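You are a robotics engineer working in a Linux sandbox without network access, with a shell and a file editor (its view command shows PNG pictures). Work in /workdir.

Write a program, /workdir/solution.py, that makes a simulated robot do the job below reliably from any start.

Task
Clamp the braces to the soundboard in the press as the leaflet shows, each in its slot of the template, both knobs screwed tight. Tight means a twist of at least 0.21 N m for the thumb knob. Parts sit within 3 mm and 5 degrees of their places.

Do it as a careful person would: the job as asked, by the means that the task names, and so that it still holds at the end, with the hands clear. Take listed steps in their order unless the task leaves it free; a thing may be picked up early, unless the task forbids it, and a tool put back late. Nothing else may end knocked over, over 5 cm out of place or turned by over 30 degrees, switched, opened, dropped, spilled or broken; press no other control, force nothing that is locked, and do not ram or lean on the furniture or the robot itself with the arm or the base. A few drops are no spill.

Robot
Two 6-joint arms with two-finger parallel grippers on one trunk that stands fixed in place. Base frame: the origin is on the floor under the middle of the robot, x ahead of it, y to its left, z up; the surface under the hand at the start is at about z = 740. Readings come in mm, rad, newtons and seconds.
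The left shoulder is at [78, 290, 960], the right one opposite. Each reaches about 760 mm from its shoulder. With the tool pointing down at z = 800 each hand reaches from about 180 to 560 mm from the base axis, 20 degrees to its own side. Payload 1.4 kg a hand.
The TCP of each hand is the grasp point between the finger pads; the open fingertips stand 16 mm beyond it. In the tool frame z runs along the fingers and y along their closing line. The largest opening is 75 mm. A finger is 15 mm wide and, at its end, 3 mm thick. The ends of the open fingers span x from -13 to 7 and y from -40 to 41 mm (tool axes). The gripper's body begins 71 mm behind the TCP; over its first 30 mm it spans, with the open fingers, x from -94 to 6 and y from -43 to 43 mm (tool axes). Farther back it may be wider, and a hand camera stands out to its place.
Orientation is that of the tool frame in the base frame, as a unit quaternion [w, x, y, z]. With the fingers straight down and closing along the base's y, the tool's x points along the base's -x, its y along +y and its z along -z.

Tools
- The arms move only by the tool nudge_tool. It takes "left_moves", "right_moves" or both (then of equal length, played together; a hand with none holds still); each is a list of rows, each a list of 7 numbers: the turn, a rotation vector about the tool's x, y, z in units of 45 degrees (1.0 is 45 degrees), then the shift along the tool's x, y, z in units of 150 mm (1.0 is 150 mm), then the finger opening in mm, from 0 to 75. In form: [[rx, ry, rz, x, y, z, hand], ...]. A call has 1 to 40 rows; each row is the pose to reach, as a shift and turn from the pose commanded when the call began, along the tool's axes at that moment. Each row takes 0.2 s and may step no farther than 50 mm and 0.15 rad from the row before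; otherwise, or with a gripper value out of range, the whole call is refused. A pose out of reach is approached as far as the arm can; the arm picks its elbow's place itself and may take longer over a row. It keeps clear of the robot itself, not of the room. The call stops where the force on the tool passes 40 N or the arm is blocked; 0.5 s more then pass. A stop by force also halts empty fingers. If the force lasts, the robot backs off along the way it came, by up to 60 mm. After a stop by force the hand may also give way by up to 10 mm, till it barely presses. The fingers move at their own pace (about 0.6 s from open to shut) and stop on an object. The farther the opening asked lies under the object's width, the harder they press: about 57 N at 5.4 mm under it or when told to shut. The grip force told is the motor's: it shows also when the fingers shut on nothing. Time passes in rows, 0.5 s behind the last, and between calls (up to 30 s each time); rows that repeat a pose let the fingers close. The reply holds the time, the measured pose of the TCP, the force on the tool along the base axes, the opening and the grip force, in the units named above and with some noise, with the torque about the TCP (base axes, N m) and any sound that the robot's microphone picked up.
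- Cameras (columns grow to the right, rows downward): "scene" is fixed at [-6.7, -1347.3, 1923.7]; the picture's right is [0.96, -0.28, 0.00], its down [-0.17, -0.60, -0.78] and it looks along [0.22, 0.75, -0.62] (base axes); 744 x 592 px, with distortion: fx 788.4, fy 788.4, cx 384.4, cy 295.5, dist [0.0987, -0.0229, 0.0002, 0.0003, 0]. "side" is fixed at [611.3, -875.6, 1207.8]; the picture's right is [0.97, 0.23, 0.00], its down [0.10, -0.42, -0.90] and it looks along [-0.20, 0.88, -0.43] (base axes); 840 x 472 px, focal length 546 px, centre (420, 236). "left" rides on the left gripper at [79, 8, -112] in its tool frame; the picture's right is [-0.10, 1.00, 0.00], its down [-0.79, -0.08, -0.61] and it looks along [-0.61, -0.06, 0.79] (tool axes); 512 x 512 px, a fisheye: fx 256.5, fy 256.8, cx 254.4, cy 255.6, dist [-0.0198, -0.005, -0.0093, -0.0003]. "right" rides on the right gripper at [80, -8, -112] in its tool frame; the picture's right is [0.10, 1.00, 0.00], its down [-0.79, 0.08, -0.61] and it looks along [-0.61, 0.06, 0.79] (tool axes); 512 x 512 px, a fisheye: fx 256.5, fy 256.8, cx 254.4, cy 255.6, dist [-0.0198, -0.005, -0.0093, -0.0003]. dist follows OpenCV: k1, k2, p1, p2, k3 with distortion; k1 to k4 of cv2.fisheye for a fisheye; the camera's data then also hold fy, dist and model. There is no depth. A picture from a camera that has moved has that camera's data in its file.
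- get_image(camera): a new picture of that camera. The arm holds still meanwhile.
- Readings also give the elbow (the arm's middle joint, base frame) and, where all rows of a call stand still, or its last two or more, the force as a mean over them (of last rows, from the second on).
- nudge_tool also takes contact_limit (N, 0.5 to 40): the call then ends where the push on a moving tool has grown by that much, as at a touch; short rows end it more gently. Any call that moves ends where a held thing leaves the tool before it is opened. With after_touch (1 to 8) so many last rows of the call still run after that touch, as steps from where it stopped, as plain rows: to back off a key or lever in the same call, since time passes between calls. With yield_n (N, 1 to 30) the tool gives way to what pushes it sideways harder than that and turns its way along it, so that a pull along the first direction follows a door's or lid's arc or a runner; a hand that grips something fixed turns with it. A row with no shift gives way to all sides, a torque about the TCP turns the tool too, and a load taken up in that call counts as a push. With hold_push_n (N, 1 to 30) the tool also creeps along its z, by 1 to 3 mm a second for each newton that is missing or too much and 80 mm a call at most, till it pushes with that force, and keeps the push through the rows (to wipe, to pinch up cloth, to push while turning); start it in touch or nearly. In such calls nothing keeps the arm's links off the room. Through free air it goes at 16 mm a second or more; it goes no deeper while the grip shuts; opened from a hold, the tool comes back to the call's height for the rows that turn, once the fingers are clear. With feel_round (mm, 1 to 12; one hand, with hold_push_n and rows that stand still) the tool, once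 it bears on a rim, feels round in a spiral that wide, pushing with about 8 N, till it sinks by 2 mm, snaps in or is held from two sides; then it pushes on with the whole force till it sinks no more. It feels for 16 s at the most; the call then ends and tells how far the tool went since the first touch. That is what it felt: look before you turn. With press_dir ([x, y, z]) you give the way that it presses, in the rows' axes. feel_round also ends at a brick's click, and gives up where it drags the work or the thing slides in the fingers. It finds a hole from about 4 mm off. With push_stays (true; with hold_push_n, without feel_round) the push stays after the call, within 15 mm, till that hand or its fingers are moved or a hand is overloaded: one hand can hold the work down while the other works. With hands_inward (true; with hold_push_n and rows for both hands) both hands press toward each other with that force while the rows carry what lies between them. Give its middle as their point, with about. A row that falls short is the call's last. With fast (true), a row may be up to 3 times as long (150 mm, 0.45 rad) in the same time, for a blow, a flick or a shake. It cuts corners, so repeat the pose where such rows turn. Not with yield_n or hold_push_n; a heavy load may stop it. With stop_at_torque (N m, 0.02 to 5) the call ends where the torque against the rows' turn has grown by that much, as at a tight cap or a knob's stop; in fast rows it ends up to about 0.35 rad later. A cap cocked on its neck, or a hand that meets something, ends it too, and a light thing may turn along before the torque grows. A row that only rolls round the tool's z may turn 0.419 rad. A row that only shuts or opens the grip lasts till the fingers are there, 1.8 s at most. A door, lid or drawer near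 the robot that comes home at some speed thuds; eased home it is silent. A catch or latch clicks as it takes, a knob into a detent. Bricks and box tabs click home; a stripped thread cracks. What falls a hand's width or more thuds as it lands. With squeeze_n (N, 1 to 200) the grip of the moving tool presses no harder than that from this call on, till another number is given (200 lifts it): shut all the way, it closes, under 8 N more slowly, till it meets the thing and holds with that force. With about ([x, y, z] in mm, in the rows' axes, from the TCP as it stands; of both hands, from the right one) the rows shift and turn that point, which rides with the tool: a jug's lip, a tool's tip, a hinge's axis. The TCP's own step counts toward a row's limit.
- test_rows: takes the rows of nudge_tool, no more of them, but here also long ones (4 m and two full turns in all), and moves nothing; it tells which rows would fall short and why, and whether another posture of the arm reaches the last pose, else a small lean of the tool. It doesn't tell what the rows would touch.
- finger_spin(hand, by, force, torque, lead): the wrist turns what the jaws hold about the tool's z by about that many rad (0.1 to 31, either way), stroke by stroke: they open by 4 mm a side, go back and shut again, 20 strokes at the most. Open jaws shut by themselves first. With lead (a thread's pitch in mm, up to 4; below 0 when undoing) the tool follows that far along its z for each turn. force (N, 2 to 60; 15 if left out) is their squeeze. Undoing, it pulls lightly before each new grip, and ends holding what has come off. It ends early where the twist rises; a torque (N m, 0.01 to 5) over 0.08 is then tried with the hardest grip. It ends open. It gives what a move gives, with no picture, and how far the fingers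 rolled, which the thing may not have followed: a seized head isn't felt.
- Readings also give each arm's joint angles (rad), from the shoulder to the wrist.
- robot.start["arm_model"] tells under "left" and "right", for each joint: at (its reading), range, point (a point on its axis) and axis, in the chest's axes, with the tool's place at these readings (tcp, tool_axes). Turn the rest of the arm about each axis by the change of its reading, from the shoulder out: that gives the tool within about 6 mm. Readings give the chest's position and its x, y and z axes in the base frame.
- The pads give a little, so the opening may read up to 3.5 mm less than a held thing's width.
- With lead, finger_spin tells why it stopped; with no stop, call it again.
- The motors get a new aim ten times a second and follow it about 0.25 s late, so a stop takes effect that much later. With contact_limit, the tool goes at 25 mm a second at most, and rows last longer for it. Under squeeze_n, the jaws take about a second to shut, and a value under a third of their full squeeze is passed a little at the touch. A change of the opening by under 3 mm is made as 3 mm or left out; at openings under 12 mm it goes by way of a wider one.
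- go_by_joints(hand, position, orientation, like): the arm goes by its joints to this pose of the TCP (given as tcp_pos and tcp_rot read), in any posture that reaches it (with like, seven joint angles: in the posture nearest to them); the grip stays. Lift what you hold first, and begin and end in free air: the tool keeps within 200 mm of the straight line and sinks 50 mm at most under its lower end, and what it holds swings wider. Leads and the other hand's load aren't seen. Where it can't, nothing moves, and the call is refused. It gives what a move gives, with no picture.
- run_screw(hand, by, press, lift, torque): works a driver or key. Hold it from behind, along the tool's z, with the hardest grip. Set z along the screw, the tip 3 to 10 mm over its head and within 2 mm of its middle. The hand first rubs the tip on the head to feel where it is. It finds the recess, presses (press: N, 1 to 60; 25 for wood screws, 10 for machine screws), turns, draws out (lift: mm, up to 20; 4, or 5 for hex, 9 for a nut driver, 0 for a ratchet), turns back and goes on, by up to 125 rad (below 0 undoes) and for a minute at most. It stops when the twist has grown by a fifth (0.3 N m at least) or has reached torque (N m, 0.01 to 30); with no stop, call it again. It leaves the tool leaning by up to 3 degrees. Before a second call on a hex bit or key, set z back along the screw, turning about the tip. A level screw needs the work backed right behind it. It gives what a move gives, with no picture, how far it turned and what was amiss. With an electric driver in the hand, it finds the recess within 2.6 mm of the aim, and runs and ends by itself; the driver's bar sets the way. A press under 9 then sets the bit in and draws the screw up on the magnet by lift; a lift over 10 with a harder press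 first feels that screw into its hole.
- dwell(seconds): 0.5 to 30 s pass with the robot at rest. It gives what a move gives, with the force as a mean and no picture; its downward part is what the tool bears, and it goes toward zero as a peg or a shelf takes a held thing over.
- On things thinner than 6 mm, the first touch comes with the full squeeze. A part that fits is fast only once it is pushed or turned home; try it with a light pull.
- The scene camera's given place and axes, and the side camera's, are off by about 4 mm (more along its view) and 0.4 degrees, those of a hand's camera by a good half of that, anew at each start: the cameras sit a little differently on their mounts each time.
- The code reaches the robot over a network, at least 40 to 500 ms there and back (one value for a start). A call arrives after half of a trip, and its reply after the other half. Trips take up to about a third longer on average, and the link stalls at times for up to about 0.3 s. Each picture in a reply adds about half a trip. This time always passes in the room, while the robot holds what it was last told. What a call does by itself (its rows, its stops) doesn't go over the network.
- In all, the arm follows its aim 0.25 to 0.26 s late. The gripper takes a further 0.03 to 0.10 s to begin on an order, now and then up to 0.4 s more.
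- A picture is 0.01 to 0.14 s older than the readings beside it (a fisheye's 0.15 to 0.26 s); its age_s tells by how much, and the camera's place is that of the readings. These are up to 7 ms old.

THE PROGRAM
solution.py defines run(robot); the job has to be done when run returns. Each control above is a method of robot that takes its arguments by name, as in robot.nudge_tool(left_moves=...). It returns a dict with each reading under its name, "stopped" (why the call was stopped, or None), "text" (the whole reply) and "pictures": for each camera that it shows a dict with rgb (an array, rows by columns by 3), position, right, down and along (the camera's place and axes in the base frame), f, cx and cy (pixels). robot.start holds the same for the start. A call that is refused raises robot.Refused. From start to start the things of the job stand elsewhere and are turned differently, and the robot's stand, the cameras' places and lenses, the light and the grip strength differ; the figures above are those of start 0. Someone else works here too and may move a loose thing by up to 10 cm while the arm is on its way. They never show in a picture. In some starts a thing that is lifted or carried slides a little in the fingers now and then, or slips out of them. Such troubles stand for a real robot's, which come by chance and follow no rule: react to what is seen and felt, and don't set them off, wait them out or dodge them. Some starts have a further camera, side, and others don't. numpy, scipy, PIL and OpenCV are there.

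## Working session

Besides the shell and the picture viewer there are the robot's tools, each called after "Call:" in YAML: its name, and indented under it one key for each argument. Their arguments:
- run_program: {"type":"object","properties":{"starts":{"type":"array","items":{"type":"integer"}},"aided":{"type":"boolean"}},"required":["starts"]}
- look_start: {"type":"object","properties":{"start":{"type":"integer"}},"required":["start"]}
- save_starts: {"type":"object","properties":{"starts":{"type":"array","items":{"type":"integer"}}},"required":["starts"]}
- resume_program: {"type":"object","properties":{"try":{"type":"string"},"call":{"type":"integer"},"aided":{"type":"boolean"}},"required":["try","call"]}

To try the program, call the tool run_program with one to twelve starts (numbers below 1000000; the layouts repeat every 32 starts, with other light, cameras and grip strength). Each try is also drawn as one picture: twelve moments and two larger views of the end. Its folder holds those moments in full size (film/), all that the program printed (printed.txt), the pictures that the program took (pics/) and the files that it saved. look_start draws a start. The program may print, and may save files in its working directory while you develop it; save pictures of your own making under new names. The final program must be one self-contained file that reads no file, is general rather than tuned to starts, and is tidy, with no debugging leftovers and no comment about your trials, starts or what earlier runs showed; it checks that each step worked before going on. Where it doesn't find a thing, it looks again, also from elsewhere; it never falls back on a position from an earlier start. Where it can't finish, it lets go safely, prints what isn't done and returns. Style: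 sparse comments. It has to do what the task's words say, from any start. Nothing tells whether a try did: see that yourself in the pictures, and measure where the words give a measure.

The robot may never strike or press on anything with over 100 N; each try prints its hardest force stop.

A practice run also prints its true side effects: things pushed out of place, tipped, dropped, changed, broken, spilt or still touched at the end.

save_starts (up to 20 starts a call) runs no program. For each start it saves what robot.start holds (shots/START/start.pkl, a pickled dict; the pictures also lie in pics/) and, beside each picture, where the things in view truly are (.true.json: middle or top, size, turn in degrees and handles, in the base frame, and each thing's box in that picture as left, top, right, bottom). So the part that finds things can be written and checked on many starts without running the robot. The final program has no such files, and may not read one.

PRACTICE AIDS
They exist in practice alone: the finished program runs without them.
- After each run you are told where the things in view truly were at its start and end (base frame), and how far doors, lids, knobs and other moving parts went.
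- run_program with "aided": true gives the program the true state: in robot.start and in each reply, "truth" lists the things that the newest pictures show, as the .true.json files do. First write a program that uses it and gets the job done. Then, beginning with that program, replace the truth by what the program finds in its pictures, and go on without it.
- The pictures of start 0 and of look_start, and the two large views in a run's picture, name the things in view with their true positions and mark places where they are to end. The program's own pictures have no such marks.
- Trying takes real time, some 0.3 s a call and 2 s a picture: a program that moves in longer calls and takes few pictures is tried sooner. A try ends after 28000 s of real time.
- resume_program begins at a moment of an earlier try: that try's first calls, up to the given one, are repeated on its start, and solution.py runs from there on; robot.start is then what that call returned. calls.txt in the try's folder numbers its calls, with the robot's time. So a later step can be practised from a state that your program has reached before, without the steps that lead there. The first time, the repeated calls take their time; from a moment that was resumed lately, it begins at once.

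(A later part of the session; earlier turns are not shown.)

```bash
cd /workdir; cat src/f_bench.py src/g_plan.py
```

```text
# The bench

class Thing:
    def __init__(self, shape, X, trust=1.0):
        self.shape, self.X, self.origin, self.trust = shape, X, X, trust

    def top(self):
        return self.X[2, 3] + self.shape.top

    def boxes(self):
        B = self.shape.boxes
        centres = apply(self.X, np.c_[B[:, :2], B[:, 4]])
        return np.c_[centres[:, :2], np.full(len(B), yaw_of(self.X)), B[:, 2:4], centres[:, 2]]


MAP_X, MAP_Y = np.arange(200, 900, 4.0), np.arange(-700, 700, 4.0)
PLINTH = np.array([[0, 0, 0, 183, 438, 890], [60, 300, 0, 75, 75, 1050], [60, -300, 0, 75, 75, 1050]])


def clearance(points, boxes, floor=TABLE):
    """The least distance of points from the floor and from upright boxes (x, y, yaw, half length, half width, top)."""
    d = points[:, None, :2] - boxes[:, :2]
    c, s = np.cos(boxes[:, 2]), np.sin(boxes[:, 2])
    outside = np.stack([np.abs(d[..., 0] * c + d[..., 1] * s) - boxes[:, 3], np.abs(d[..., 1] * c - d[..., 0] * s) - boxes[:, 4], points[:, 2:] - boxes[:, 5]])
    gap = np.linalg.norm(np.maximum(outside, 0), axis=0) + np.minimum(outside.max(0), 0)
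    return min(gap.min(initial=1e3), points[:, 2].min() - floor)


def hand_points(opening):
    return np.vstack(finger_lumps(opening) + BODY + [CAMERA])


def bearing(hand, point):
    return np.arctan2(point[1] - SHOULDER[hand][1], point[0] - SHOULDER[hand][0])


class Bench:
    """What is known of the table, and how the arms get about and look at it."""

    def __init__(self, robot):
        self.arms = {hand: Arm(robot, hand) for hand in SIDE}
        self.things, self.stack, self.views, self.rests, self.press, self.busy = [], [], [], {}, None, None
        self.models = [arm.model for arm in self.arms.values()]
        self.mat = np.zeros((len(MAP_Y), len(MAP_X)), bool)

    def boxes(self, but=()):
        return np.vstack([PLINTH] + [t.boxes() for t in self.things if t not in but])

    def leaflet(self):
        """Boxes round the upper and the lower half of the leaflet, which leans back behind the press."""
        x, y = self.press.X[:2, 3] if self.press else (485, 0)
        free = MAP_Y[self.mat[:, np.abs(MAP_X - x - 215).argmin()]] - y
        right, left = free[free < -90].max(initial=-305), free[free > 90].min(initial=305)
        return np.array([[x + ahead, y + (left + right) / 2, 0, 110, (left - right) / 2 + 35, TABLE + top] for ahead, top in ((290, 265), (225, 130))])

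    def find_holder(self):
        """Notes the holder, a broad patch on the mat."""
        broad = cv2.morphologyEx(np.uint8(~self.mat), cv2.MORPH_OPEN, np.ones((13, 13), np.uint8))
        for (x, y), (w, h), angle in map(cv2.minAreaRect, cv2.findContours(broad, cv2.RETR_LIST, cv2.CHAIN_APPROX_SIMPLE)[0]):
            if 60 < max(w, h) < 85 and min(w, h) < 28 and x > 25:
                self.things.append(Thing(HOLDER, flat(MAP_X[0] + 4 * x, MAP_Y[0] + 4 * y, TABLE, (angle + 90 * (h > w)) * DEG)))

    def forget(self, *things):
        self.things = [t for t in self.things if t not in things]

    def arm(self, hand):
        """The arm that is to work now; the other one makes room."""
        if self.busy not in (None, hand):
            self.park(self.arms[self.busy])
        self.busy = hand
        return self.arms[hand]

    def nearer(self, point):
        return self.arm('left' if point[1] > 0 else 'right')

    def park(self, arm):
        side = SIDE[arm.hand]
        self.travel(arm, arm.model.solve(pose(pointing(side * 45 * DEG), (270, side * 510, 940))))

    def travel(self, arm, q, pace=1.0):
        """Goes to joint angles by a way that is high enough."""
        points, boxes, floor = hand_points(arm.opening), self.boxes(), TABLE + (35 if self.press else 80)
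        if arm.held:
            points = np.vstack([points, apply(arm.held.X, arm.held.shape.points)])
        if arm.held and arm.held.shape is CAUL:
            boxes = np.vstack([boxes, self.leaflet()])

        def above(q, lift):
            return arm.model.solve(shift(z=lift) @ arm.model.tool(q)) if lift else q

        def room(q):
            return clearance(apply(arm.model.tool(q), points), boxes, floor)

        ends = [next((above(end, lift) for lift in range(0, 160, 10) if room(above(end, lift)) > 22), end) for end in (arm.q, q)]
        for lift in range(0, 290 if arm.held else 150, 20):
            a, b = above(ends[0], lift), above(ends[1], lift)
            if min(room(between) for between in np.linspace(a, b, 3 + int(np.abs(a - b).max() / .08))) > 18:
                break
        path, last = [], arm.q
        for q in (ends[0], a, b, ends[1], q):
            if np.abs(q - last).max() > 1e-4:
                way = np.sign(q - last) * (np.abs(q - last) > .5 * DEG)
                path.append(arm.led(q, way))
                last = q
        arm.send(path + path[-1:] * 2 + [arm.led(last)], pace)

    def view(self, arm, point, far=330.0, tilt=0.0, turn=0.0, lean=0.0):
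        """Takes a picture of a point from that far off; angles in degrees from the arm's own direction."""
        shunned = np.vstack([PLINTH, self.leaflet()[0]])

        def flaw(T):
            q, spare = joints(arm.hand, T)
            return max(0, 10 - spare) + max(0, q[3] - Q_MAX[3]) / DEG + max(0, 25 - clearance(apply(T, hand_points(75)), shunned))

        turns = [pointing(bearing(arm.hand, point), angle * DEG, lean * DEG) @ rz(-turn * DEG) for angle in [*np.arange(tilt, 50, 5), -10, -20]]
        poses = [pose(R, point - R @ (MOUNT[arm.hand][:3, 3] + far * np.array([-.17, 0, .985]))) for R in turns]
        arm.opening = 75.0
        self.travel(arm, arm.model.solve(min(poses, key=flaw)))
        return arm.look()

    def glance(self, point, far=290.0, turn=0.0):
        return self.view(self.nearer(point), np.r_[point[:2], TABLE + 8], far, 0, turn)

    def learn(self, pic, fit, z=None):
        self.views.append((pic.hand, pic.q, fit, z))
        self.press.X = calibrate({hand: arm.model for hand, arm in self.arms.items()}, self.views, self.press.X)
        self.arms[pic.hand].place_camera(pic)
        fit.X = pic.T @ fit.C

    def find(self, arm, shape, z, cue, places):
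        for place in places:
            pic = self.view(arm, np.array([*place, z]), 350, 10)
            fit = search(pic, shape, z, cue)
            if fit:
                return pic, fit
        raise Trouble(f'the {shape.name} is not to be seen')

    def find_press(self):
        """Finds the press, and calibrates both arms on views of it."""
        for arm in self.arms.values():
            arm.anchor()
            self.park(arm)
        for hand, side in SIDE.items():
            arm = self.arm(hand)
            places = [(x, y * side) for y in (30, 200, -130) for x in (520, 400, 620)]
            pic, fit = self.find(arm, PRESS, TABLE + 24, wooden, ([self.press.X[:2, 3]] if self.press else []) + places)
            if not self.press:
                self.press = Thing(PRESS, levelled(fit.X, TABLE + 24))
                self.things.append(self.press)
            self.learn(pic, fit)
            for far, tilt, turn, lean, y in ((270, 5, -65, 0, 0), (240, 25, -25, 18, -30), (250, 0, 0, 0, 80), (240, 30, 30, -18, 0), (270, 5, 65, 0, 30)):
                pic = self.view(arm, self.press.X[:3, 3] + [0, y * side, 0], far, tilt, turn, lean)
                fit = fit_at(pic, PRESS.edges, self.press.X, on_table(1, .3))
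                if fit.share > .7 and fit.good > 150:
                    self.learn(pic, fit)

    def uncovered(self, pic, things, grow=2):
        arm = self.arms[pic.hand]
        for thing in things:
            C = inv(arm.model.eye()) @ thing.X if thing is arm.held else inv(pic.T) @ thing.X
            pic = pic.without(pic.shadow(thing.shape.lumps, C, grow))
        return pic

    def loose(self, name=None):
        return [t for t in self.things if t.shape in SMALL and t not in self.stack and name in (None, t.shape.name)]

    def scan(self, pic):
        """Notes the free mat and the small parts in a picture; gives those that it shows best so far."""
        masks = stuff(pic)
        self.mat |= pic.without(1 - masks['mat']).ortho(shift(z=TABLE), MAP_X, MAP_Y)[1]
        pic = self.uncovered(pic, [t for t in self.things if t not in self.loose()], 3)
        found = []
        for fit in find_small(pic, masks):
            thing = Thing(fit.shape, fit.X, fit.merit - np.linalg.norm(fit.C[:3, 3]) / 2500)
            rivals = [t for t in self.loose() if apart(t.X, thing.X) < 22]
            if all(t.trust < thing.trust for t in rivals):
                self.forget(*rivals)
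                self.things.append(thing)
                found.append(thing)
        return found

    def resting(self, pic, patch):
        """Level pose, length and width of a patch, followed down the line of sight till it rests on something."""
        boxes = self.boxes(self.loose())
        for z in np.arange(TABLE + 44, TABLE - 1, -1):
            X, length, width = moments(pic, cv2.findNonZero(patch), z + 6)
            if sum(clearance(apply(X, [(x * length, 0, -6)]), boxes) < .5 for x in np.linspace(-.45, .45, 7)) > 1:
                break
        return levelled(X, z), length, width

    def spots(self, thing):
        """Poses where a thing could be put down: a plate on its rest or crosswise on the press, a small part on the free mat."""
        shape, spots = thing.shape, []
        rim = lifted(resample(shape.outline, 15)[0], 0)
        if shape in self.rests:
            spots = [self.rests[shape].X @ flat(x, 0, REST.top, yaw * DEG) for x in (0, -30, -55) for yaw in (0, 20, -20)]
            spots = [X for X in spots if clearance(apply(X, rim), self.press.boxes()) > 6]
        if shape is TEMPLATE:
            spots += [self.press.X @ flat(0, 25, BOARD.top, yaw * DEG) for yaw in (-50, -70, -90)]
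        if shape in SMALL:
            room, boxes = cv2.distanceTransform(self.mat.astype(np.uint8), cv2.DIST_L2, 5) * 4, self.boxes([thing])
            for x, y, yaw in itertools.product(MAP_X[15:110:8], MAP_Y[25:-25:8], np.arange(0, 60 if shape is KNOB else 360, 20) * DEG):
                P = apply(flat(x, y, TABLE + 5, yaw), rim)
                if room[tuple(((P[:, 1::-1] - (MAP_Y[0], MAP_X[0])) // 4).astype(int).T)].min() > 21 and clearance(P, boxes, 0) > 21:
                    spots.append(flat(x, y, TABLE, yaw))
        return spots


# Grasps

class Grasp:
    """A tool pose G in a thing's frame, with the fingertips over a point and down to the height low.

    The hand comes in at A, which leans about the thing's length where the arm would not reach otherwise.
    The fingers open to span + slack, and may shut to as much as span + play.
    """

    def __init__(self, point, low, heading, tilt, span, slack, cost=0.0, lean=0.0, play=3.0):
        R = pointing(heading, tilt * DEG)
        p = np.array([*point, 0.0]) - R @ [2, 0, 14]
        p[2] = low - min((R @ [x, 0, 16])[2] for x in (-3, 7))
        self.G, self.span, self.opening, self.tilt, self.play = pose(R, p), span, min(75.0, span + slack), tilt, play
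        self.A = shift(z=low) @ pose(rx(lean * DEG)) @ shift(z=-low) @ self.G
        self.low, self.proud, self.sink = low, max(0.0, .8 - low), 2.5 * (abs(lean) > 20)
        self.cost = cost + (tilt / (38 if tilt > 0 else 18)) ** 2 + (lean / 12) ** 2


def pinches(point, closing, span, low, slack, cost=0.0, tilts=range(-20, 51, 5), **options):
    return [Grasp(point, low, closing + way * 90 * DEG, tilt, span, slack, cost, **options) for way in (1, -1) for tilt in tilts]


def board_grasps(low):
    """From the sound hole to the outline, where the two edges are near enough to parallel."""
    centre, grasps = SOUND_HOLE.mean(0), []
    out = resample(guitar(), .5)[0] - centre
    for angle, cost in ((20, .3), (30, .2), (40, 0), (50, .3), (100, .1), (105, .1)):
        far = np.linalg.norm(out[np.abs(np.arctan2(out[:, 1], out[:, 0]) - angle * DEG).argmin()])
        for a in (angle * DEG, -angle * DEG):
            grasps += pinches(centre + rz(a)[:2, 0] * (far + 22.9) / 2, a, far - 22.9, low, 9, cost + 9 * (low > 0), range(-20, 51 - 15 * (low > 0), 5))
    return grasps


def template_grasps():
    grasps = pinches((49, 0), 0, 67.6, .8, 7, .3) + pinches((19.4, 0), 0, 8.4, .8, 7, .8)
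    for side in (1, -1):
        grasps += pinches((46, side * 41.5), 90 * DEG, 37, .8, 14, .5)
        grasps += [g for x, cost in ((-25, .3), (-45, .7), (-62, 1.4)) for g in pinches((x, side * 32.7), 90 * DEG, 55.8, -2, 7, cost)]
    return grasps


def far_grasps(length, width, height):
    """Rough grasps that only serve to bring a wooden part nearer."""
    grasps, tilts = [], (0, 15, 30, 40, 48, 52)
    for x, lean in itertools.product((0, length / 2 - 8, 8 - length / 2), range(-40, 41, 8)):
        s, c = np.sin(abs(lean) * DEG), np.cos(lean * DEG)
        low = max(height / 6, 1 + (width / 2 + 10) * s)
        if (height - low) * c - width / 2 * s > 2.4:  # the upper finger gets past the top
            grasps += pinches((x, 0), 90 * DEG, width, low, 14, 2 + (x / 50) ** 2, tilts, lean=lean)
    for way, low, skew, tilt in itertools.product((1, -1), (4, 7), (0, 12, -12), range(46, 55, 2)):
        if length + abs(skew) < 70 and low < height / 2:
            grasps.append(Grasp((0, way * (3 - width / 2 + abs(skew) / 4)), low, (way * 90 + skew) * DEG, tilt, length + abs(skew) / 10, 14, 2 + low / 4))
    return grasps


def wood_grasps(shape):
    """The grasps that are fit for the work, and those that will do for moving the part."""
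    length, width = np.ptp(shape.outline, axis=0).tolist()
    xs, short, thin, lying = np.linspace(-1, 1, 5) * (length / 2 - 14), length < 70, width < 8, shape.top < 10
    low, rough = 1.5 if lying else 8.5, far_grasps(length, width, shape.top)
    sides = [g for x in xs for g in pinches((x, 0), 90 * DEG, width, low, 14, (x / 30) ** 2)]
    ends = pinches((0, 0), 0, length, low, 14, .2 if length < 50 else .6) * short
    if lying:
        offered = [Grasp((way * (length / 2 - 7), 0), low, (1 - way) * 90 * DEG, tilt, width, 14) for way in (1, -1) for tilt in range(0, 21, 5)]
        return offered, sides + ends + rough
    for grasp in sides + ends:
        grasp.cost += (grasp.tilt / (30 if grasp.span < 8 else 42)) ** 4
    return [g for g in sides if g.tilt <= 40 or not thin] + ends, rough


def stray_grasps(length):
    """Wide pinches for a brace that lies anyhow, as deep as its surroundings allow."""
    grasps = pinches((0, 0), 0, length, 1.5, 14, 4.0, play=10) * (length < 70)
    for x, low, slack, lean in itertools.product((0, -.25, .25, -.42, .42), (1.5, -6, -13), (16, 24, 32), (0, -20, 20)):
        cost = 12 * x * x + (low + 13) / 12 + (40 / slack) ** 2
        grasps += pinches((x * length, 0), 90 * DEG, 8, low, slack, cost, (-15, 0, 15, 30, 45), lean=lean, play=10)
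    return grasps


BOARD.grasps, BOARD.rough, TEMPLATE.grasps = board_grasps(-6.5), board_grasps(.5), template_grasps()
CAUL.grasps = [g for x in (-70, -45, -20, 0, 20, 45, 70) for g in pinches((x, 0), 90 * DEG, 22, 14, 20, (x / 35) ** 2)]
KNOB.grasps = [g for a in range(0, 180, 15) for g in pinches((0, 0), a * DEG, 30, 6, 18)]
KNOB.rough = [g for a in range(0, 180, 10) for g in pinches((0, 0), a * DEG, 30, 8, 18, 2, (52, 54))]
for wood in [*UPRIGHT.values(), *LYING.values()]:
    wood.grasps, wood.rough = wood_grasps(wood)


def strain(model, T):
    """How awkward tool poses (any leading axes) are for an arm; infinite where it cannot take them."""
    q, spare = joints(model.hand, inv(model.base()) @ T)
    q = q - model.terms(np.array([0, .9, 1.0, .8, 1.57, 0])) @ model.par[6:-6]
    room = np.delete(np.minimum(q - Q_MIN, Q_MAX - q), 2, -1).min(-1) / DEG
    cost = (38 / (np.maximum(spare, 0) + 10)) ** 2 + (7 / (np.maximum(room, 0) + 2)) ** 2
    return np.where((spare > 3) & (room > 2) & (q[..., 2] < 2.8), cost, np.inf)


def hand_clear(T, opening, boxes, camera_gap=12):
    parts = (np.vstack(finger_lumps(opening)), .4), (np.vstack(BODY), 6), (CAMERA, camera_gap)
    return all(clearance(apply(T, points), boxes) > gap for points, gap in parts)


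class Move:
    """One hand takes a thing by a grasp and puts it down at a pose."""

    def __init__(self, cost, hand, grasp, to):
        self.cost, self.hand, self.grasp, self.to = cost, hand, grasp, to


def efforts(models, grasps, poses, rise=25.0, taking=False):
    """The strain of coming down by rise, by arm, pose of the thing and grasp."""
    T = np.array(poses)[:, None] @ np.array([g.A if taking else g.G for g in grasps]).reshape(-1, 4, 4)
    return np.array([np.maximum(strain(model, T), strain(model, shift(z=rise) @ T)) for model in models])


def takeable(models, grasps, X, boxes):
    """Those of the grasps that an arm can take at X, and the strain for each arm."""
    X = shift(z=max(0, TABLE - X[2, 3])) @ X
    strains = efforts(models, grasps, [X], taking=True)
    keep = [k for k, g in enumerate(grasps) if np.isfinite(strains[..., k]).any() and hand_clear(X @ g.A, g.opening, boxes, 5)]
    return [grasps[k] for k in keep], strains[..., keep]


def placing(models, grasps, taking, targets, boxes, rise=25.0, care=.5):
    """The easiest move to one of the targets, given the strain of taking the thing by each grasp; None if there is none."""
    costs = care * (efforts(models, grasps, targets, rise) + [g.cost for g in grasps]) + .5 * taking
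    for index in np.argsort(costs, axis=None)[:600]:
        m, t, g = np.unravel_index(index, costs.shape)
        grasp = grasps[g]
        if np.isfinite(costs[m, t, g]) and hand_clear(shift(z=grasp.proud) @ targets[t] @ grasp.G, min(grasp.opening, grasp.span + 7), boxes):
            return Move(costs[m, t, g], models[m].hand, grasp, targets[t])
    return None


def best_move(models, grasps, X, targets, boxes, rise=25.0, care=.5):
    return placing(models, *takeable(models, grasps, X, boxes), targets, boxes, rise, care)


def best_detour(models, shape, X, spots, targets, boxes, rise):
    """The first of two moves that lead to a target by way of one of the spots, with the cost of both."""
    early, taking = takeable(models, shape.grasps + shape.rough, X, boxes)
    first = .5 * ([g.cost for g in early] + taking + efforts(models, early, spots)).min((0, 2), initial=np.inf)
    ending = [g.cost for g in shape.grasps] + efforts(models, shape.grasps, targets, rise).min(1, keepdims=True)
    second = (ending + .5 * efforts(models, shape.grasps, spots)).min((0, 2), initial=50)
    moves = []
    for s in np.argsort(first + second)[:300]:
        there = len(moves) < 10 and placing(models, early, taking, [spots[s]], boxes)
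        if there:
            on = best_move(models, shape.grasps, spots[s], targets, boxes, rise, 1.0)
            there.cost += on.cost if on else 50
            moves.append(there)
    return min(moves, key=lambda m: m.cost, default=None)


def drawn(press, hand, distance):
    """Where the press stands once the stud on this hand's side has come that much nearer."""
    pivot = min(apply(press, HOLES), key=lambda stud: SIDE[hand] * stud[1])
    return flat(*pivot, SIDE[hand] * distance / (2 * STUD)) @ shift(*-pivot) @ press


def best_stroke(model, caul, part, boxes, fixed, middle):
    """The grasp and the poses by which the caul's long edge best sweeps a far part nearer, and where the part then lies."""
    def way_left(X):
        far = [apart(T, shift(*SHOULDER[model.hand])) for T in (X, part.X)]
        return max(0, far[0] - 610) if far[0] < far[1] - 15 and abs(X[1, 3] - middle) < 570 else np.inf

    grasps, taking = takeable([model], [g for g in CAUL.grasps if g.tilt >= 25], caul.X, boxes)
    nose_down = pose(ry(2.5 * DEG)) @ shift(-160) @ flat(yaw=np.pi * (SIDE[model.hand] * caul.X[1, 0] > 0))
    points, options, low = apply(part.X, part.shape.points), [], TABLE + HOLDER.top
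    flats, boxes, fixed = boxes[boxes[:, 5] <= low], boxes[boxes[:, 5] > low], fixed[fixed[:, 5] > low]
    for side, skew, nose, radius in itertools.product((1, -1), range(-20, 61, 10), (70, 100), (160, 280, 700)):
        frame = flat(*part.X[:2, 3], TABLE, bearing(model.hand, part.X[:3, 3]) + side * skew * DEG)
        pivot = frame @ shift(-radius, side * ((side * apply(inv(frame), points)[:, 1]).min() - 15))
        swings = [pivot @ flat(yaw=side * way / radius) @ inv(pivot) for way in range(0, 260, 15)]
        poses = [swing @ pivot @ shift(radius + nose, -side * 50) @ nose_down for swing in swings]
        ends = [swing @ part.X for swing in swings[:1] + swings[:-1]]
        swept = [np.vstack([apply(X, CAUL.points), apply(swing, points)]) for X, swing in zip(poses, swings)]
        bumps = [np.inf if clearance(P, fixed if k else np.vstack([fixed, boxes]), 0) < 8 else 12 * (clearance(P, boxes, 0) < 8) for k, P in enumerate(swept)]
        drag = np.cumsum([2.5 * (clearance(P, flats, 0) < 4) for P in swept])
        costs = np.maximum.accumulate(efforts([model], grasps, poses)[0] + np.c_[bumps]) + np.c_[drag] + taking[0] + [g.cost for g in grasps]
        options += [(cost + way_left(ends[k]) / 3, grasps[g], poses[:k + 1], ends[k]) for (k, g), cost in np.ndenumerate(costs) if np.isfinite(cost)]
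    for cost, grasp, poses, end in sorted(options, key=lambda o: o[0]):
        if np.isfinite(cost) and all(hand_clear(X @ grasp.G, grasp.span, fixed, 5) for X in poses):
            return grasp, poses, end
    raise Trouble(f'the {part.shape.name} cannot be reached')


def best_sweep(models, seat, boxes):
    """The hand, the grasp and the two end headings of the handiest stroke that turns a knob on this seat."""
    options = []
    for model, tilt in itertools.product(models, range(10, 51, 5)):
        grasp = Grasp((0, 0), 4.5, 0, tilt, 30, 14)
        headings = bearing(model.hand, seat) + np.arange(-90, 91, 10) * DEG
        T = np.array([flat(*seat, heading) @ grasp.G for heading in headings])
        costs = np.maximum(strain(model, T), strain(model, shift(z=20) @ T))
        costs[[not (np.isfinite(c) and hand_clear(shift(z=-2) @ t, grasp.opening, boxes)) for c, t in zip(costs, T)]] = np.inf
        for a, b in itertools.combinations(range(len(headings)), 2):
            options.append((costs[a:b + 1].max() / 2 + 30 / (b - a) + (tilt / 38) ** 2, model.hand, grasp, headings[b], headings[a]))
    cost, *sweep = min(options, key=lambda o: o[0])
    if not np.isfinite(cost):
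        raise Trouble('the knob cannot be reached')
    return sweep
```

```bash
cd /workdir; cat src/h_hands.py
```

```text
# Taking and putting

class Hands(Bench):
    """Takes things up and puts them down. A held thing's X is its pose in the tool's frame."""

    def on_press(self, X):
        return X[2, 3] > TABLE + 15 and (np.abs((inv(self.press.X) @ X)[:2, 3]) < (170, 100)).all()

    def exposed(self, shape, X):
        """The edges of a shape at X that a slot of the template does not hide."""
        if shape.name in SIZES and self.on_press(X):
            return shape.edges[apply(inv(self.press.X) @ X, shape.edges.P)[:, 2] > BOARD.top + TEMPLATE.top + 1].coloured((0, 0, 0))
        return shape.edges

    def sight(self, arm, thing):
        small, edges = thing.shape in SMALL, self.exposed(thing.shape, thing.X)
        pic = self.uncovered(arm.look(), [t for t in self.things if t is not thing and t.top() > thing.top() - 1])
        fit = fit_at(pic, edges, thing.X, on_table(1.5, 1, .3 if small else .6))
        if small and fit.share < .6:
            others = [fit_at(pic, edges, thing.X @ flat(0, y, 0, yaw * DEG), on_table(1.5, 2)) for y in (0, 6, -6) for yaw in (0, 9, -9)]
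            fit = max([fit] + [f for f in others if f.share > .7], key=lambda f: f.share)
        if fit.share < .45 or fit.good < 20:
            raise Trouble(f'the {thing.shape.name} is not where it was')
        thing.X = fit.X
        return pic, fit

    def seize(self, arm, thing, grasp):
        """Comes down on a thing and shuts the fingers; tells whether they hold it."""
        goal, tip = thing.X @ grasp.A, shift(z=12)
        over = thing.X @ shift(z=thing.shape.top - grasp.low + 4) @ grasp.A
        arm.opening = grasp.opening
        arm.follow(arm.line(over), .4)
        arm.settle(over, 1.0, (.4, .4, .5, 1, 1, .3))
        arm.follow(arm.line(goal), .25)
        arm.settle(goal, 1.1, tries=3)
        for extra in (0, 1, 2.5, 4) * (arm.stretched() or grasp.sink > 0):  # far out, only the shoulder sets the height well
            high = (arm.tool() @ tip - goal @ tip)[2, 3] + grasp.sink
            if high > 2:
                arm.follow([arm.dipped(arm.q, high + extra)], .2, False)
        miss = untwist(inv(arm.tool() @ tip) @ goal @ tip)
        arm.grip(0, squeeze_n=thing.shape.squeeze)
        if not -4.5 < arm.width - grasp.span < grasp.play:
            arm.grip(grasp.opening)
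            return False
        self.forget(thing)
        arm.held, thing.grasp, thing.felt = thing, grasp, False
        thing.X = tip @ twist(miss * [0, 1, 0, 1, 0, 1]) @ inv(grasp.G @ tip)
        return True

    def take(self, arm, thing, grasp, lift=55):
        small = thing.shape in SMALL
        arm.opening = min(75.0, grasp.opening + 25 * small)
        self.travel(arm, arm.model.solve(thing.X @ shift(z=30 + small * max(10, grasp.tilt)) @ grasp.A))
        self.sight(arm, thing)
        if not self.seize(arm, thing, grasp):
            raise Trouble(f'the fingers missed the {thing.shape.name}')
        if lift:
            arm.rise(lift, .3)
        self.feel(arm, arm.look(), spread(np.array([.3, .3, .5]), .9) if small else spread(2, 1.5))

    def feel(self, arm, pic, doubt):
        """Finds how the held thing sits in the fingers, where it may have slid down; doubt is about the fingertips, in the tool's axes."""
        thing, eye, small = arm.held, arm.model.eye(), arm.held.shape in SMALL
        if not arm.holds():
            raise Trouble(f'the {thing.shape.name} slipped out of the fingers')
        if thing.shape is CAUL:  # its handle lies flat between the pads
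            doubt = doubt * np.array([.1, 1, .1, 1, .1, 1]) ** 2
        edges, doubt = thing.shape.edges.coloured((0, 0, 0)), carried(doubt, inv(thing.X) @ shift(z=12))
        if small:  # too little of it shows to tell its distance
            ray = np.r_[0, 0, 0, unit((inv(thing.X) @ eye)[:3, 3])]
            across = np.eye(6) - .9 * np.outer(ray, ray)
            doubt = across @ doubt @ across
        down = -arm.tool()[2, :3] * [1, 0, 1]

        def slid(drop, swing=0):
            return Fit(pic, edges, inv(eye) @ pose(ry(swing * DEG), down * drop + 12 * UP) @ shift(z=-12) @ thing.X, doubt)

        fits = [slid(drop) for drop in (0, 2, 4, 6)]
        if not small and max(f.share for f in fits) < .8:
            fits += [slid(drop, swing) for swing in (5, -5, 10, -10, 15, -15) for drop in (0, 4)]
            fits += [Fit(pic, edges, max(fits, key=lambda f: f.share).C @ shift(x), doubt) for x in (-3.5, 3.5)]
        if not small and max(f.share for f in fits) < .6:
            wide = carried(spread(5, 3), inv(thing.X) @ shift(z=12))
            fits += [Fit(pic, edges, Fit(pic, thing.shape.edges, f.C, wide).C, doubt) for f in fits[:16:2]]
        best = max(fits, key=lambda f: f.share)
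        if not small and best.share < .45:
            raise Trouble(f'the {thing.shape.name} is not seen in the fingers')
        if best.share > (max(.72, fits[0].share + .3) if small else fits[0].share + .06):
            thing.X = eye @ best.C
        elif not (small and thing.felt):
            thing.X = eye @ fits[0].C
        thing.felt = True

    def put(self, arm, X):
        goal = X @ inv(arm.held.X)
        self.travel(arm, arm.model.solve(shift(z=14) @ goal))
        arm.settle(shift(z=7) @ goal, 1.2)
        arm.follow(arm.line(shift(z=-1) @ goal), .2, False)
        self.let_go(arm, X, 10)

    def let_go(self, arm, X, slack):
        arm.relax()
        thing, arm.held = arm.held, None
        thing.X = X
        self.things.append(thing)
        arm.grip(max(arm.width + 4, min(thing.grasp.opening, thing.grasp.span + slack)))
        arm.rise(40)

    def misfit(self, arm, entry, keys, hover):
        """How far two key points of the held thing would miss their entry when dipped by the shoulder, with the derivative."""
        P, J, turn = arm.motion(apply(arm.held.X, keys))
        error = apply(entry, keys) - P
        arc = J[:, :2, 1] / J[:, 2:, 1]
        along, across = entry[:2, 0], entry[:2, 1]
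        roll = rvec(entry[:3, :3] @ (arm.tool() @ arm.held.X)[:3, :3].T) @ entry[:3, 0]
        table = np.concatenate([(error + UP * hover)[..., None], J], 2)
        side = np.concatenate([error[:, :2, None], J[:, :2]], 2) - arc[..., None] * np.concatenate([error[:, 2:, None], J[:, 2:]], 2)
        rows = np.vstack([along @ side.mean(0), across @ side, .2 * table[:, 2].mean(0), .15 * (table[0, 2] - table[1, 2]), .12 / DEG * np.r_[roll, entry[:3, 0] @ turn]])
        rows[3:, 0] -= np.clip(rows[3:, 0], -.2, .2)
        return rows[:, 0], rows[:, 1:]

    def base_in(self, pic, base, cover=(), doubt=.5):
        """The pose of the press or of the template, as this picture has it; the uppermost plate on it helps."""
        parts = []
        for layer in [base] + [t for t in self.stack if t.shape in LANDMARKS and t is not base][-1:]:
            edges = LANDMARKS[layer.shape].raised(layer.X[2, 3] - base.X[2, 3])
            clear = self.uncovered(pic, [t for t in self.stack if t.top() > layer.top() + 1])
            parts.append(edges[locate(clear, edges, inv(pic.T) @ base.X)[0]])
        pic, edges = self.uncovered(pic, cover), sum(parts[1:], parts[0])
        fit = fit_at(pic, edges, base.X, on_table(doubt, .4 * doubt))
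        if fit.share < .75:
            wide = max((fit_at(pic, edges, base.X, spread(move / 4, move)) for move in (2, 4, 8)), key=lambda f: f.share)
            fit = wide if wide.share > fit.share + .08 else fit
        if fit.share < .4:
            raise Trouble(f'the {base.shape.name} is not where it was')
        return fit.X

    def move_press(self, X):
        move = X @ inv(self.press.X)
        for thing in [self.press, *self.stack]:
            thing.X = move @ thing.X

    def track_press(self, arm):
        """Finds the press anew, with all that is on it, in case it has slid."""
        pic = self.view(arm, self.press.X[:3, 3], 330, 10)
        self.move_press(levelled(self.base_in(pic, self.press, doubt=9), self.press.X[2, 3]))

    def draw_press(self, distance):
        """Draws one end of the press towards the robot by its stud."""
        arm = self.nearer(self.press.X[:3, 3])
        stud = max(HOLES, key=lambda hole: SIDE[arm.hand] * apply(self.press.X, hole)[1])
        grasps, strains = takeable([arm.model], pinches(stud[:2], 0, 8, 22, 14), self.press.X, self.boxes())
        if not grasps:
            raise Trouble('the press cannot be reached')
        grasp = grasps[np.argmin(strains.ravel() + [g.cost for g in grasps])]
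        arm.opening = grasp.opening
        self.travel(arm, arm.model.solve(shift(z=35) @ self.press.X @ grasp.G))
        start = self.base_in(arm.look(), self.press) @ grasp.G
        arm.follow(arm.line(start), .25)
        arm.settle(start, 1.5, tries=2)
        arm.grip(0, squeeze_n=30)
        for lag in (0, 10, 20, 30):
            if start[0, 3] - arm.tool()[0, 3] < distance - 4:
                arm.follow(arm.line(shift(-distance - lag) @ start), .2, False)
        arm.relax()
        arm.grip(grasp.opening)
        self.move_press(drawn(self.press.X, arm.hand, start[0, 3] - arm.tool()[0, 3]))
        arm.rise(35)
        self.track_press(arm)

    def over(self, arm, base, doubt=.7):
        """Looks at the held thing and the thing under it; gives the latter's pose."""
        small = arm.held.shape in SMALL
        pic = self.uncovered(arm.look(), [t for t in self.stack if small and t.shape in SMALL])
        self.feel(arm, pic, spread(.2, .4) if small else spread(doubt, doubt))
        return self.base_in(pic, base, [arm.held])

    def offsets(self, arm, seat, keys):
        """How far key points of the held thing are from where they would be on the seat, in its axes."""
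        return apply(inv(seat) @ arm.tool() @ arm.held.X, keys) - keys

    def align(self, arm, base, mouth, keys):
        """Hovers so that a dip takes the held thing's key points to mouth, in the base's frame; gives the base's pose."""
        for look in range(4):
            seen = self.over(arm, base)
            if look == 3 or np.linalg.norm(self.misfit(arm, seen @ mouth, keys, 4)[0]) < .75:
                return seen
            arm.mend(lambda: self.misfit(arm, seen @ mouth, keys, 4), .45, 7)

    def onto_studs(self, arm, place):
        """Dips the held plate onto the studs' tips; gives the press's pose once both holes are on."""
        def look():
            press = self.over(arm, self.press, 1.5)
            return press, self.offsets(arm, press @ mouth, HOLES)

        mouth, aim, width = levelled(place, STUD_TOP), np.zeros(2), arm.width
        nearer = {BOARD: min(1.1, (arm.held.grasp.tilt / 40) ** 2), TEMPLATE: .4, CAUL: 0}[arm.held.shape]  # a bright plate seems so much nearer
        self.travel(arm, arm.model.solve(self.press.X @ shift(z=9) @ mouth @ inv(arm.held.X)))
        for along, aside in np.add([(0, 0), (0, 0), (0, .8), (0, -.8), (0, 0), (2, 0), (-2, 0), (0, 1.5), (0, -1.5), (0, 0)], (0, nearer)):
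            press = self.align(arm, self.press, mouth @ shift(*aim + (along, aside)), HOLES)
            arm.follow([arm.dipped(arm.q, self.offsets(arm, press @ mouth, HOLES)[:, 2].mean() + 7)], .2, False)
            press, holes = look()
            if holes[:, 2].min() > -2.5:
                aim = np.clip(aim - .5 * np.clip(holes[:, :2].mean(0) - (along, aside), -2, 2), -2, 2)
                self.rub(arm, press @ mouth, [(4, aside, 0), (-4, aside, 0)], -3)
                press, holes = look()
            if holes[:, 2].min() < -2.5 and holes[:, 2].max() > -1.7:  # one hole is on: swing about it
                on = holes[:, 2].argmin()
                turns = np.array([1, -1, 1.6, -1.6]) * DEG * np.sign(holes[1 - on, 1] * HOLES[on, 0])
                self.rub(arm, press @ mouth, [(holes[on, 0], -HOLES[on, 0] * a, a) for a in turns], holes[:, 2].mean() - 4)
                press, holes = look()
            if holes[:, 2].max() < -1.7 and np.abs(holes[:, :2]).max() < 5:
                return press
            arm.follow([arm.dipped(arm.q, holes[:, 2].min() - 4.5)], .2, False)
            if arm.width < width - 1:
                break
        raise Trouble(f'the {arm.held.shape.name} does not go onto the studs')

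    def slide_down(self, arm, place, press):
        """Lowers a plate along the studs, working it to and fro where their shanks begin, and lets it go."""
        def way(*stops):
            return [arm.model.solve(press @ shift(*stop) @ inv(arm.held.X)) for stop in stops]

        turn, z = levelled(place, 0), place[2, 3] + arm.held.grasp.proud
        press = press @ turn
        arm.follow(arm.line(press @ shift(z=SHANK_TOP - 4.5) @ inv(arm.held.X), 8), .2, False)
        for angle in (0, 0, .5, -.5, 0, 1, -1, 0, 1.5, 0):
            press = self.over(arm, self.press, 1.5) @ turn
            holes = self.offsets(arm, press, HOLES)
            caught = holes[:, 2] > SHANK_TOP - 2.2
            if not caught.any():
                break
            swing = -6.5 * rz(angle)[:2, :2] @ unit(holes[caught, :2].mean(0) + 1e-3)
            arm.follow(way(*[(*(swing * s), SHANK_TOP - 2 - k / 3) for k, s in enumerate((0, .5, 1, 0, -.5, -1, 0, .5, 1, 0))]), .2, False)
        if z < SHANK_TOP - 8:
            arm.follow(arm.line(press @ shift(z=z) @ inv(arm.held.X), 8), .2, False)
        self.let_go(arm, self.press.X @ place, 9)

    def rub(self, arm, seat, offsets, enough):
        """Strokes the held thing to these offsets (x, y, yaw) from its seat, bearing down lightly, till it is low enough."""
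        for x, y, yaw in offsets:
            now = inv(seat) @ arm.tool() @ arm.held.X
            if now[2, 3] < enough:
                return True
            stops = np.linspace([*now[:3, 3] - 2 * UP, yaw_of(now) if yaw else 0], [x, y, now[2, 3] - 4, yaw], 5)
            arm.follow([arm.model.solve(seat @ flat(*stop) @ inv(arm.held.X)) for stop in stops], .2, False)
        return (inv(seat) @ arm.tool() @ arm.held.X)[2, 3] < enough

    def sound(self, arm, base, beside):
        """Sets the held brace down beside its slot; the touch tells where its foot is in the fingers."""
        thing = arm.held
        level = self.over(arm, base) @ beside
        arm.settle(shift(z=4) @ level @ inv(thing.X), 1.2, tries=3)
        arm.follow([arm.dipped(arm.q, self.offsets(arm, level, thing.shape.ends)[:, 2].mean() + 7)], .2, False)
        height = self.offsets(arm, self.over(arm, base) @ beside, thing.shape.ends)[:, 2].min()
        up, ray = arm.tool()[2, :3], unit(thing.X[:3, 3] - arm.model.eye()[:3, 3])
        way = ray * (ray @ up) + .5 * up
        thing.X = shift(*-height * way / (way @ up)) @ thing.X
        arm.follow([arm.dipped(arm.q, -5)], .2, False)

    def insert(self, arm, base, place, depth):
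        """Works the held small part down by depth to its place in the base's frame."""
        thing = arm.held
        mouth, aside = shift(z=depth) @ place, unit(thing.grasp.G[:3, 1] * [1, 1, 0])
        ahead = np.cross(aside, UP)
        self.travel(arm, arm.model.solve(base.X @ shift(z=9) @ mouth @ inv(thing.X)))
        for k, trial in enumerate((0, 0, .9, -.9, 1.6, -1.6)):
            if thing.shape is not KNOB and k % 2 == 0:
                self.sound(arm, base, mouth @ shift(y=6 * np.sign(apply(inv(place), (0, 60, 0))[1])))
            seat = self.align(arm, base, mouth @ shift(*aside * trial), thing.shape.ends) @ place
            arm.follow([arm.dipped(arm.q, self.offsets(arm, seat, thing.shape.ends)[:, 2].mean() - depth + 5)], .2, False)
            if self.rub(arm, seat, np.outer([-5, 4, -8, 7], ahead) + aside * trial, 4.8):
                down = self.rub(arm, seat, [4 * (a * ahead + b * aside) for a, b in ((0, 1), (0, -1), (1, 0), (-1, 0), (1, 1), (-1, -1), (0, 0))], .6)
                if self.offsets(arm, self.over(arm, base) @ place, thing.shape.ends)[:, 2].mean() < (5 if thing.shape is KNOB else 2.6):
                    return
                if not down and thing.shape is not KNOB:  # it has been pushed askew in the fingers
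                    break
            arm.follow(arm.line(seat @ shift(z=depth + 5) @ inv(thing.X)), .2, False)
            if thing.shape is KNOB and self.offsets(arm, seat, thing.shape.ends)[:, 2].mean() < 4:  # the thread holds it
                return
        raise Trouble(f'the {thing.shape.name} does not go in')

    def oversee(self, arm, base, point, far, tilt, lean=0.0, cover=()):
        """A picture of a point on the press, with the camera's place taken from the base that it shows."""
        pic = self.view(arm, point, far, tilt, 0, lean)
        pic.T = base.X @ inv(self.base_in(pic, base, cover)) @ pic.T
        return pic

    def proud(self, arm, thing, base, place, levels=(0,)):
        """Looks how far a thing that has been let go stands above its place; either end may have stuck at one of the levels."""
        seat, half, small, brace = base.X @ place, thing.shape.ends[0, 0], thing.shape in SMALL, thing.shape.name in SIZES
        edges = self.exposed(thing.shape, seat).coloured((0, 0, 0))
        doubt = spread(np.array([1, .7 / half / DEG, .4]), np.array([.5, .5, .6 if brace else 1.2]))
        starts = [seat @ pose(ry((b - a) / 2 / half), (0, 0, (a + b) / 2)) for a, b in itertools.product(levels, repeat=2)]
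        for tilt, lean in ((20, 0), (30, 12), (15, -12)):
            pic = self.oversee(arm, base, seat[:3, 3] + 7 * UP, 215 if small else 280, tilt, lean, [thing])
            pic = self.uncovered(pic, [t for t in self.stack if brace and t.shape in SMALL])
            fits = [Fit(pic, edges, inv(pic.T) @ X, doubt) for X in starts]
            fit = max(fits, key=lambda f: f.good * f.share * (1.2 if f is fits[0] else 1))
            if fit.share > (.78 if brace else .55):
                thing.X = pic.T @ fit.C
                return apply(inv(seat) @ thing.X, thing.shape.ends)[:, 2].max()
        raise Trouble(f'the {thing.shape.name} is not at its place')

    def turn_knob(self, arm, seat, grasp, start, end, step, idle):
        """One stroke of the hand about a stud; gives the highest twist. idle collects the twists of a knob that runs freely."""
        def arc(a, b):
            return [arm.model.solve(flat(*seat, h) @ grasp.G) for h in np.linspace(a, b, 2 + int(abs(b - a) / (14.5 * DEG)))[1:]]

        heading, most = start, 0.0
        while heading > end + 1e-3 and most < TIGHT:
            goal = max(end, heading - (step if most < .1 else 4 * DEG))
            aims = arm.leading(arc(heading, goal))[0]
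            arm.send(aims[:1] + aims[1::2] + aims[-1:] * 3)
            heading, reading = goal, arm.twist_about(seat)
            most = max(most, reading - np.median(idle))
            if most < .1:
                idle.append(reading)
        arm.relax()
        arm.grip(grasp.opening)
        if most < TIGHT:
            aims = arm.leading(arc(heading, start))[0]
            arm.send(aims[:1] + aims[1::2] + aims[-1:])
        return most
```

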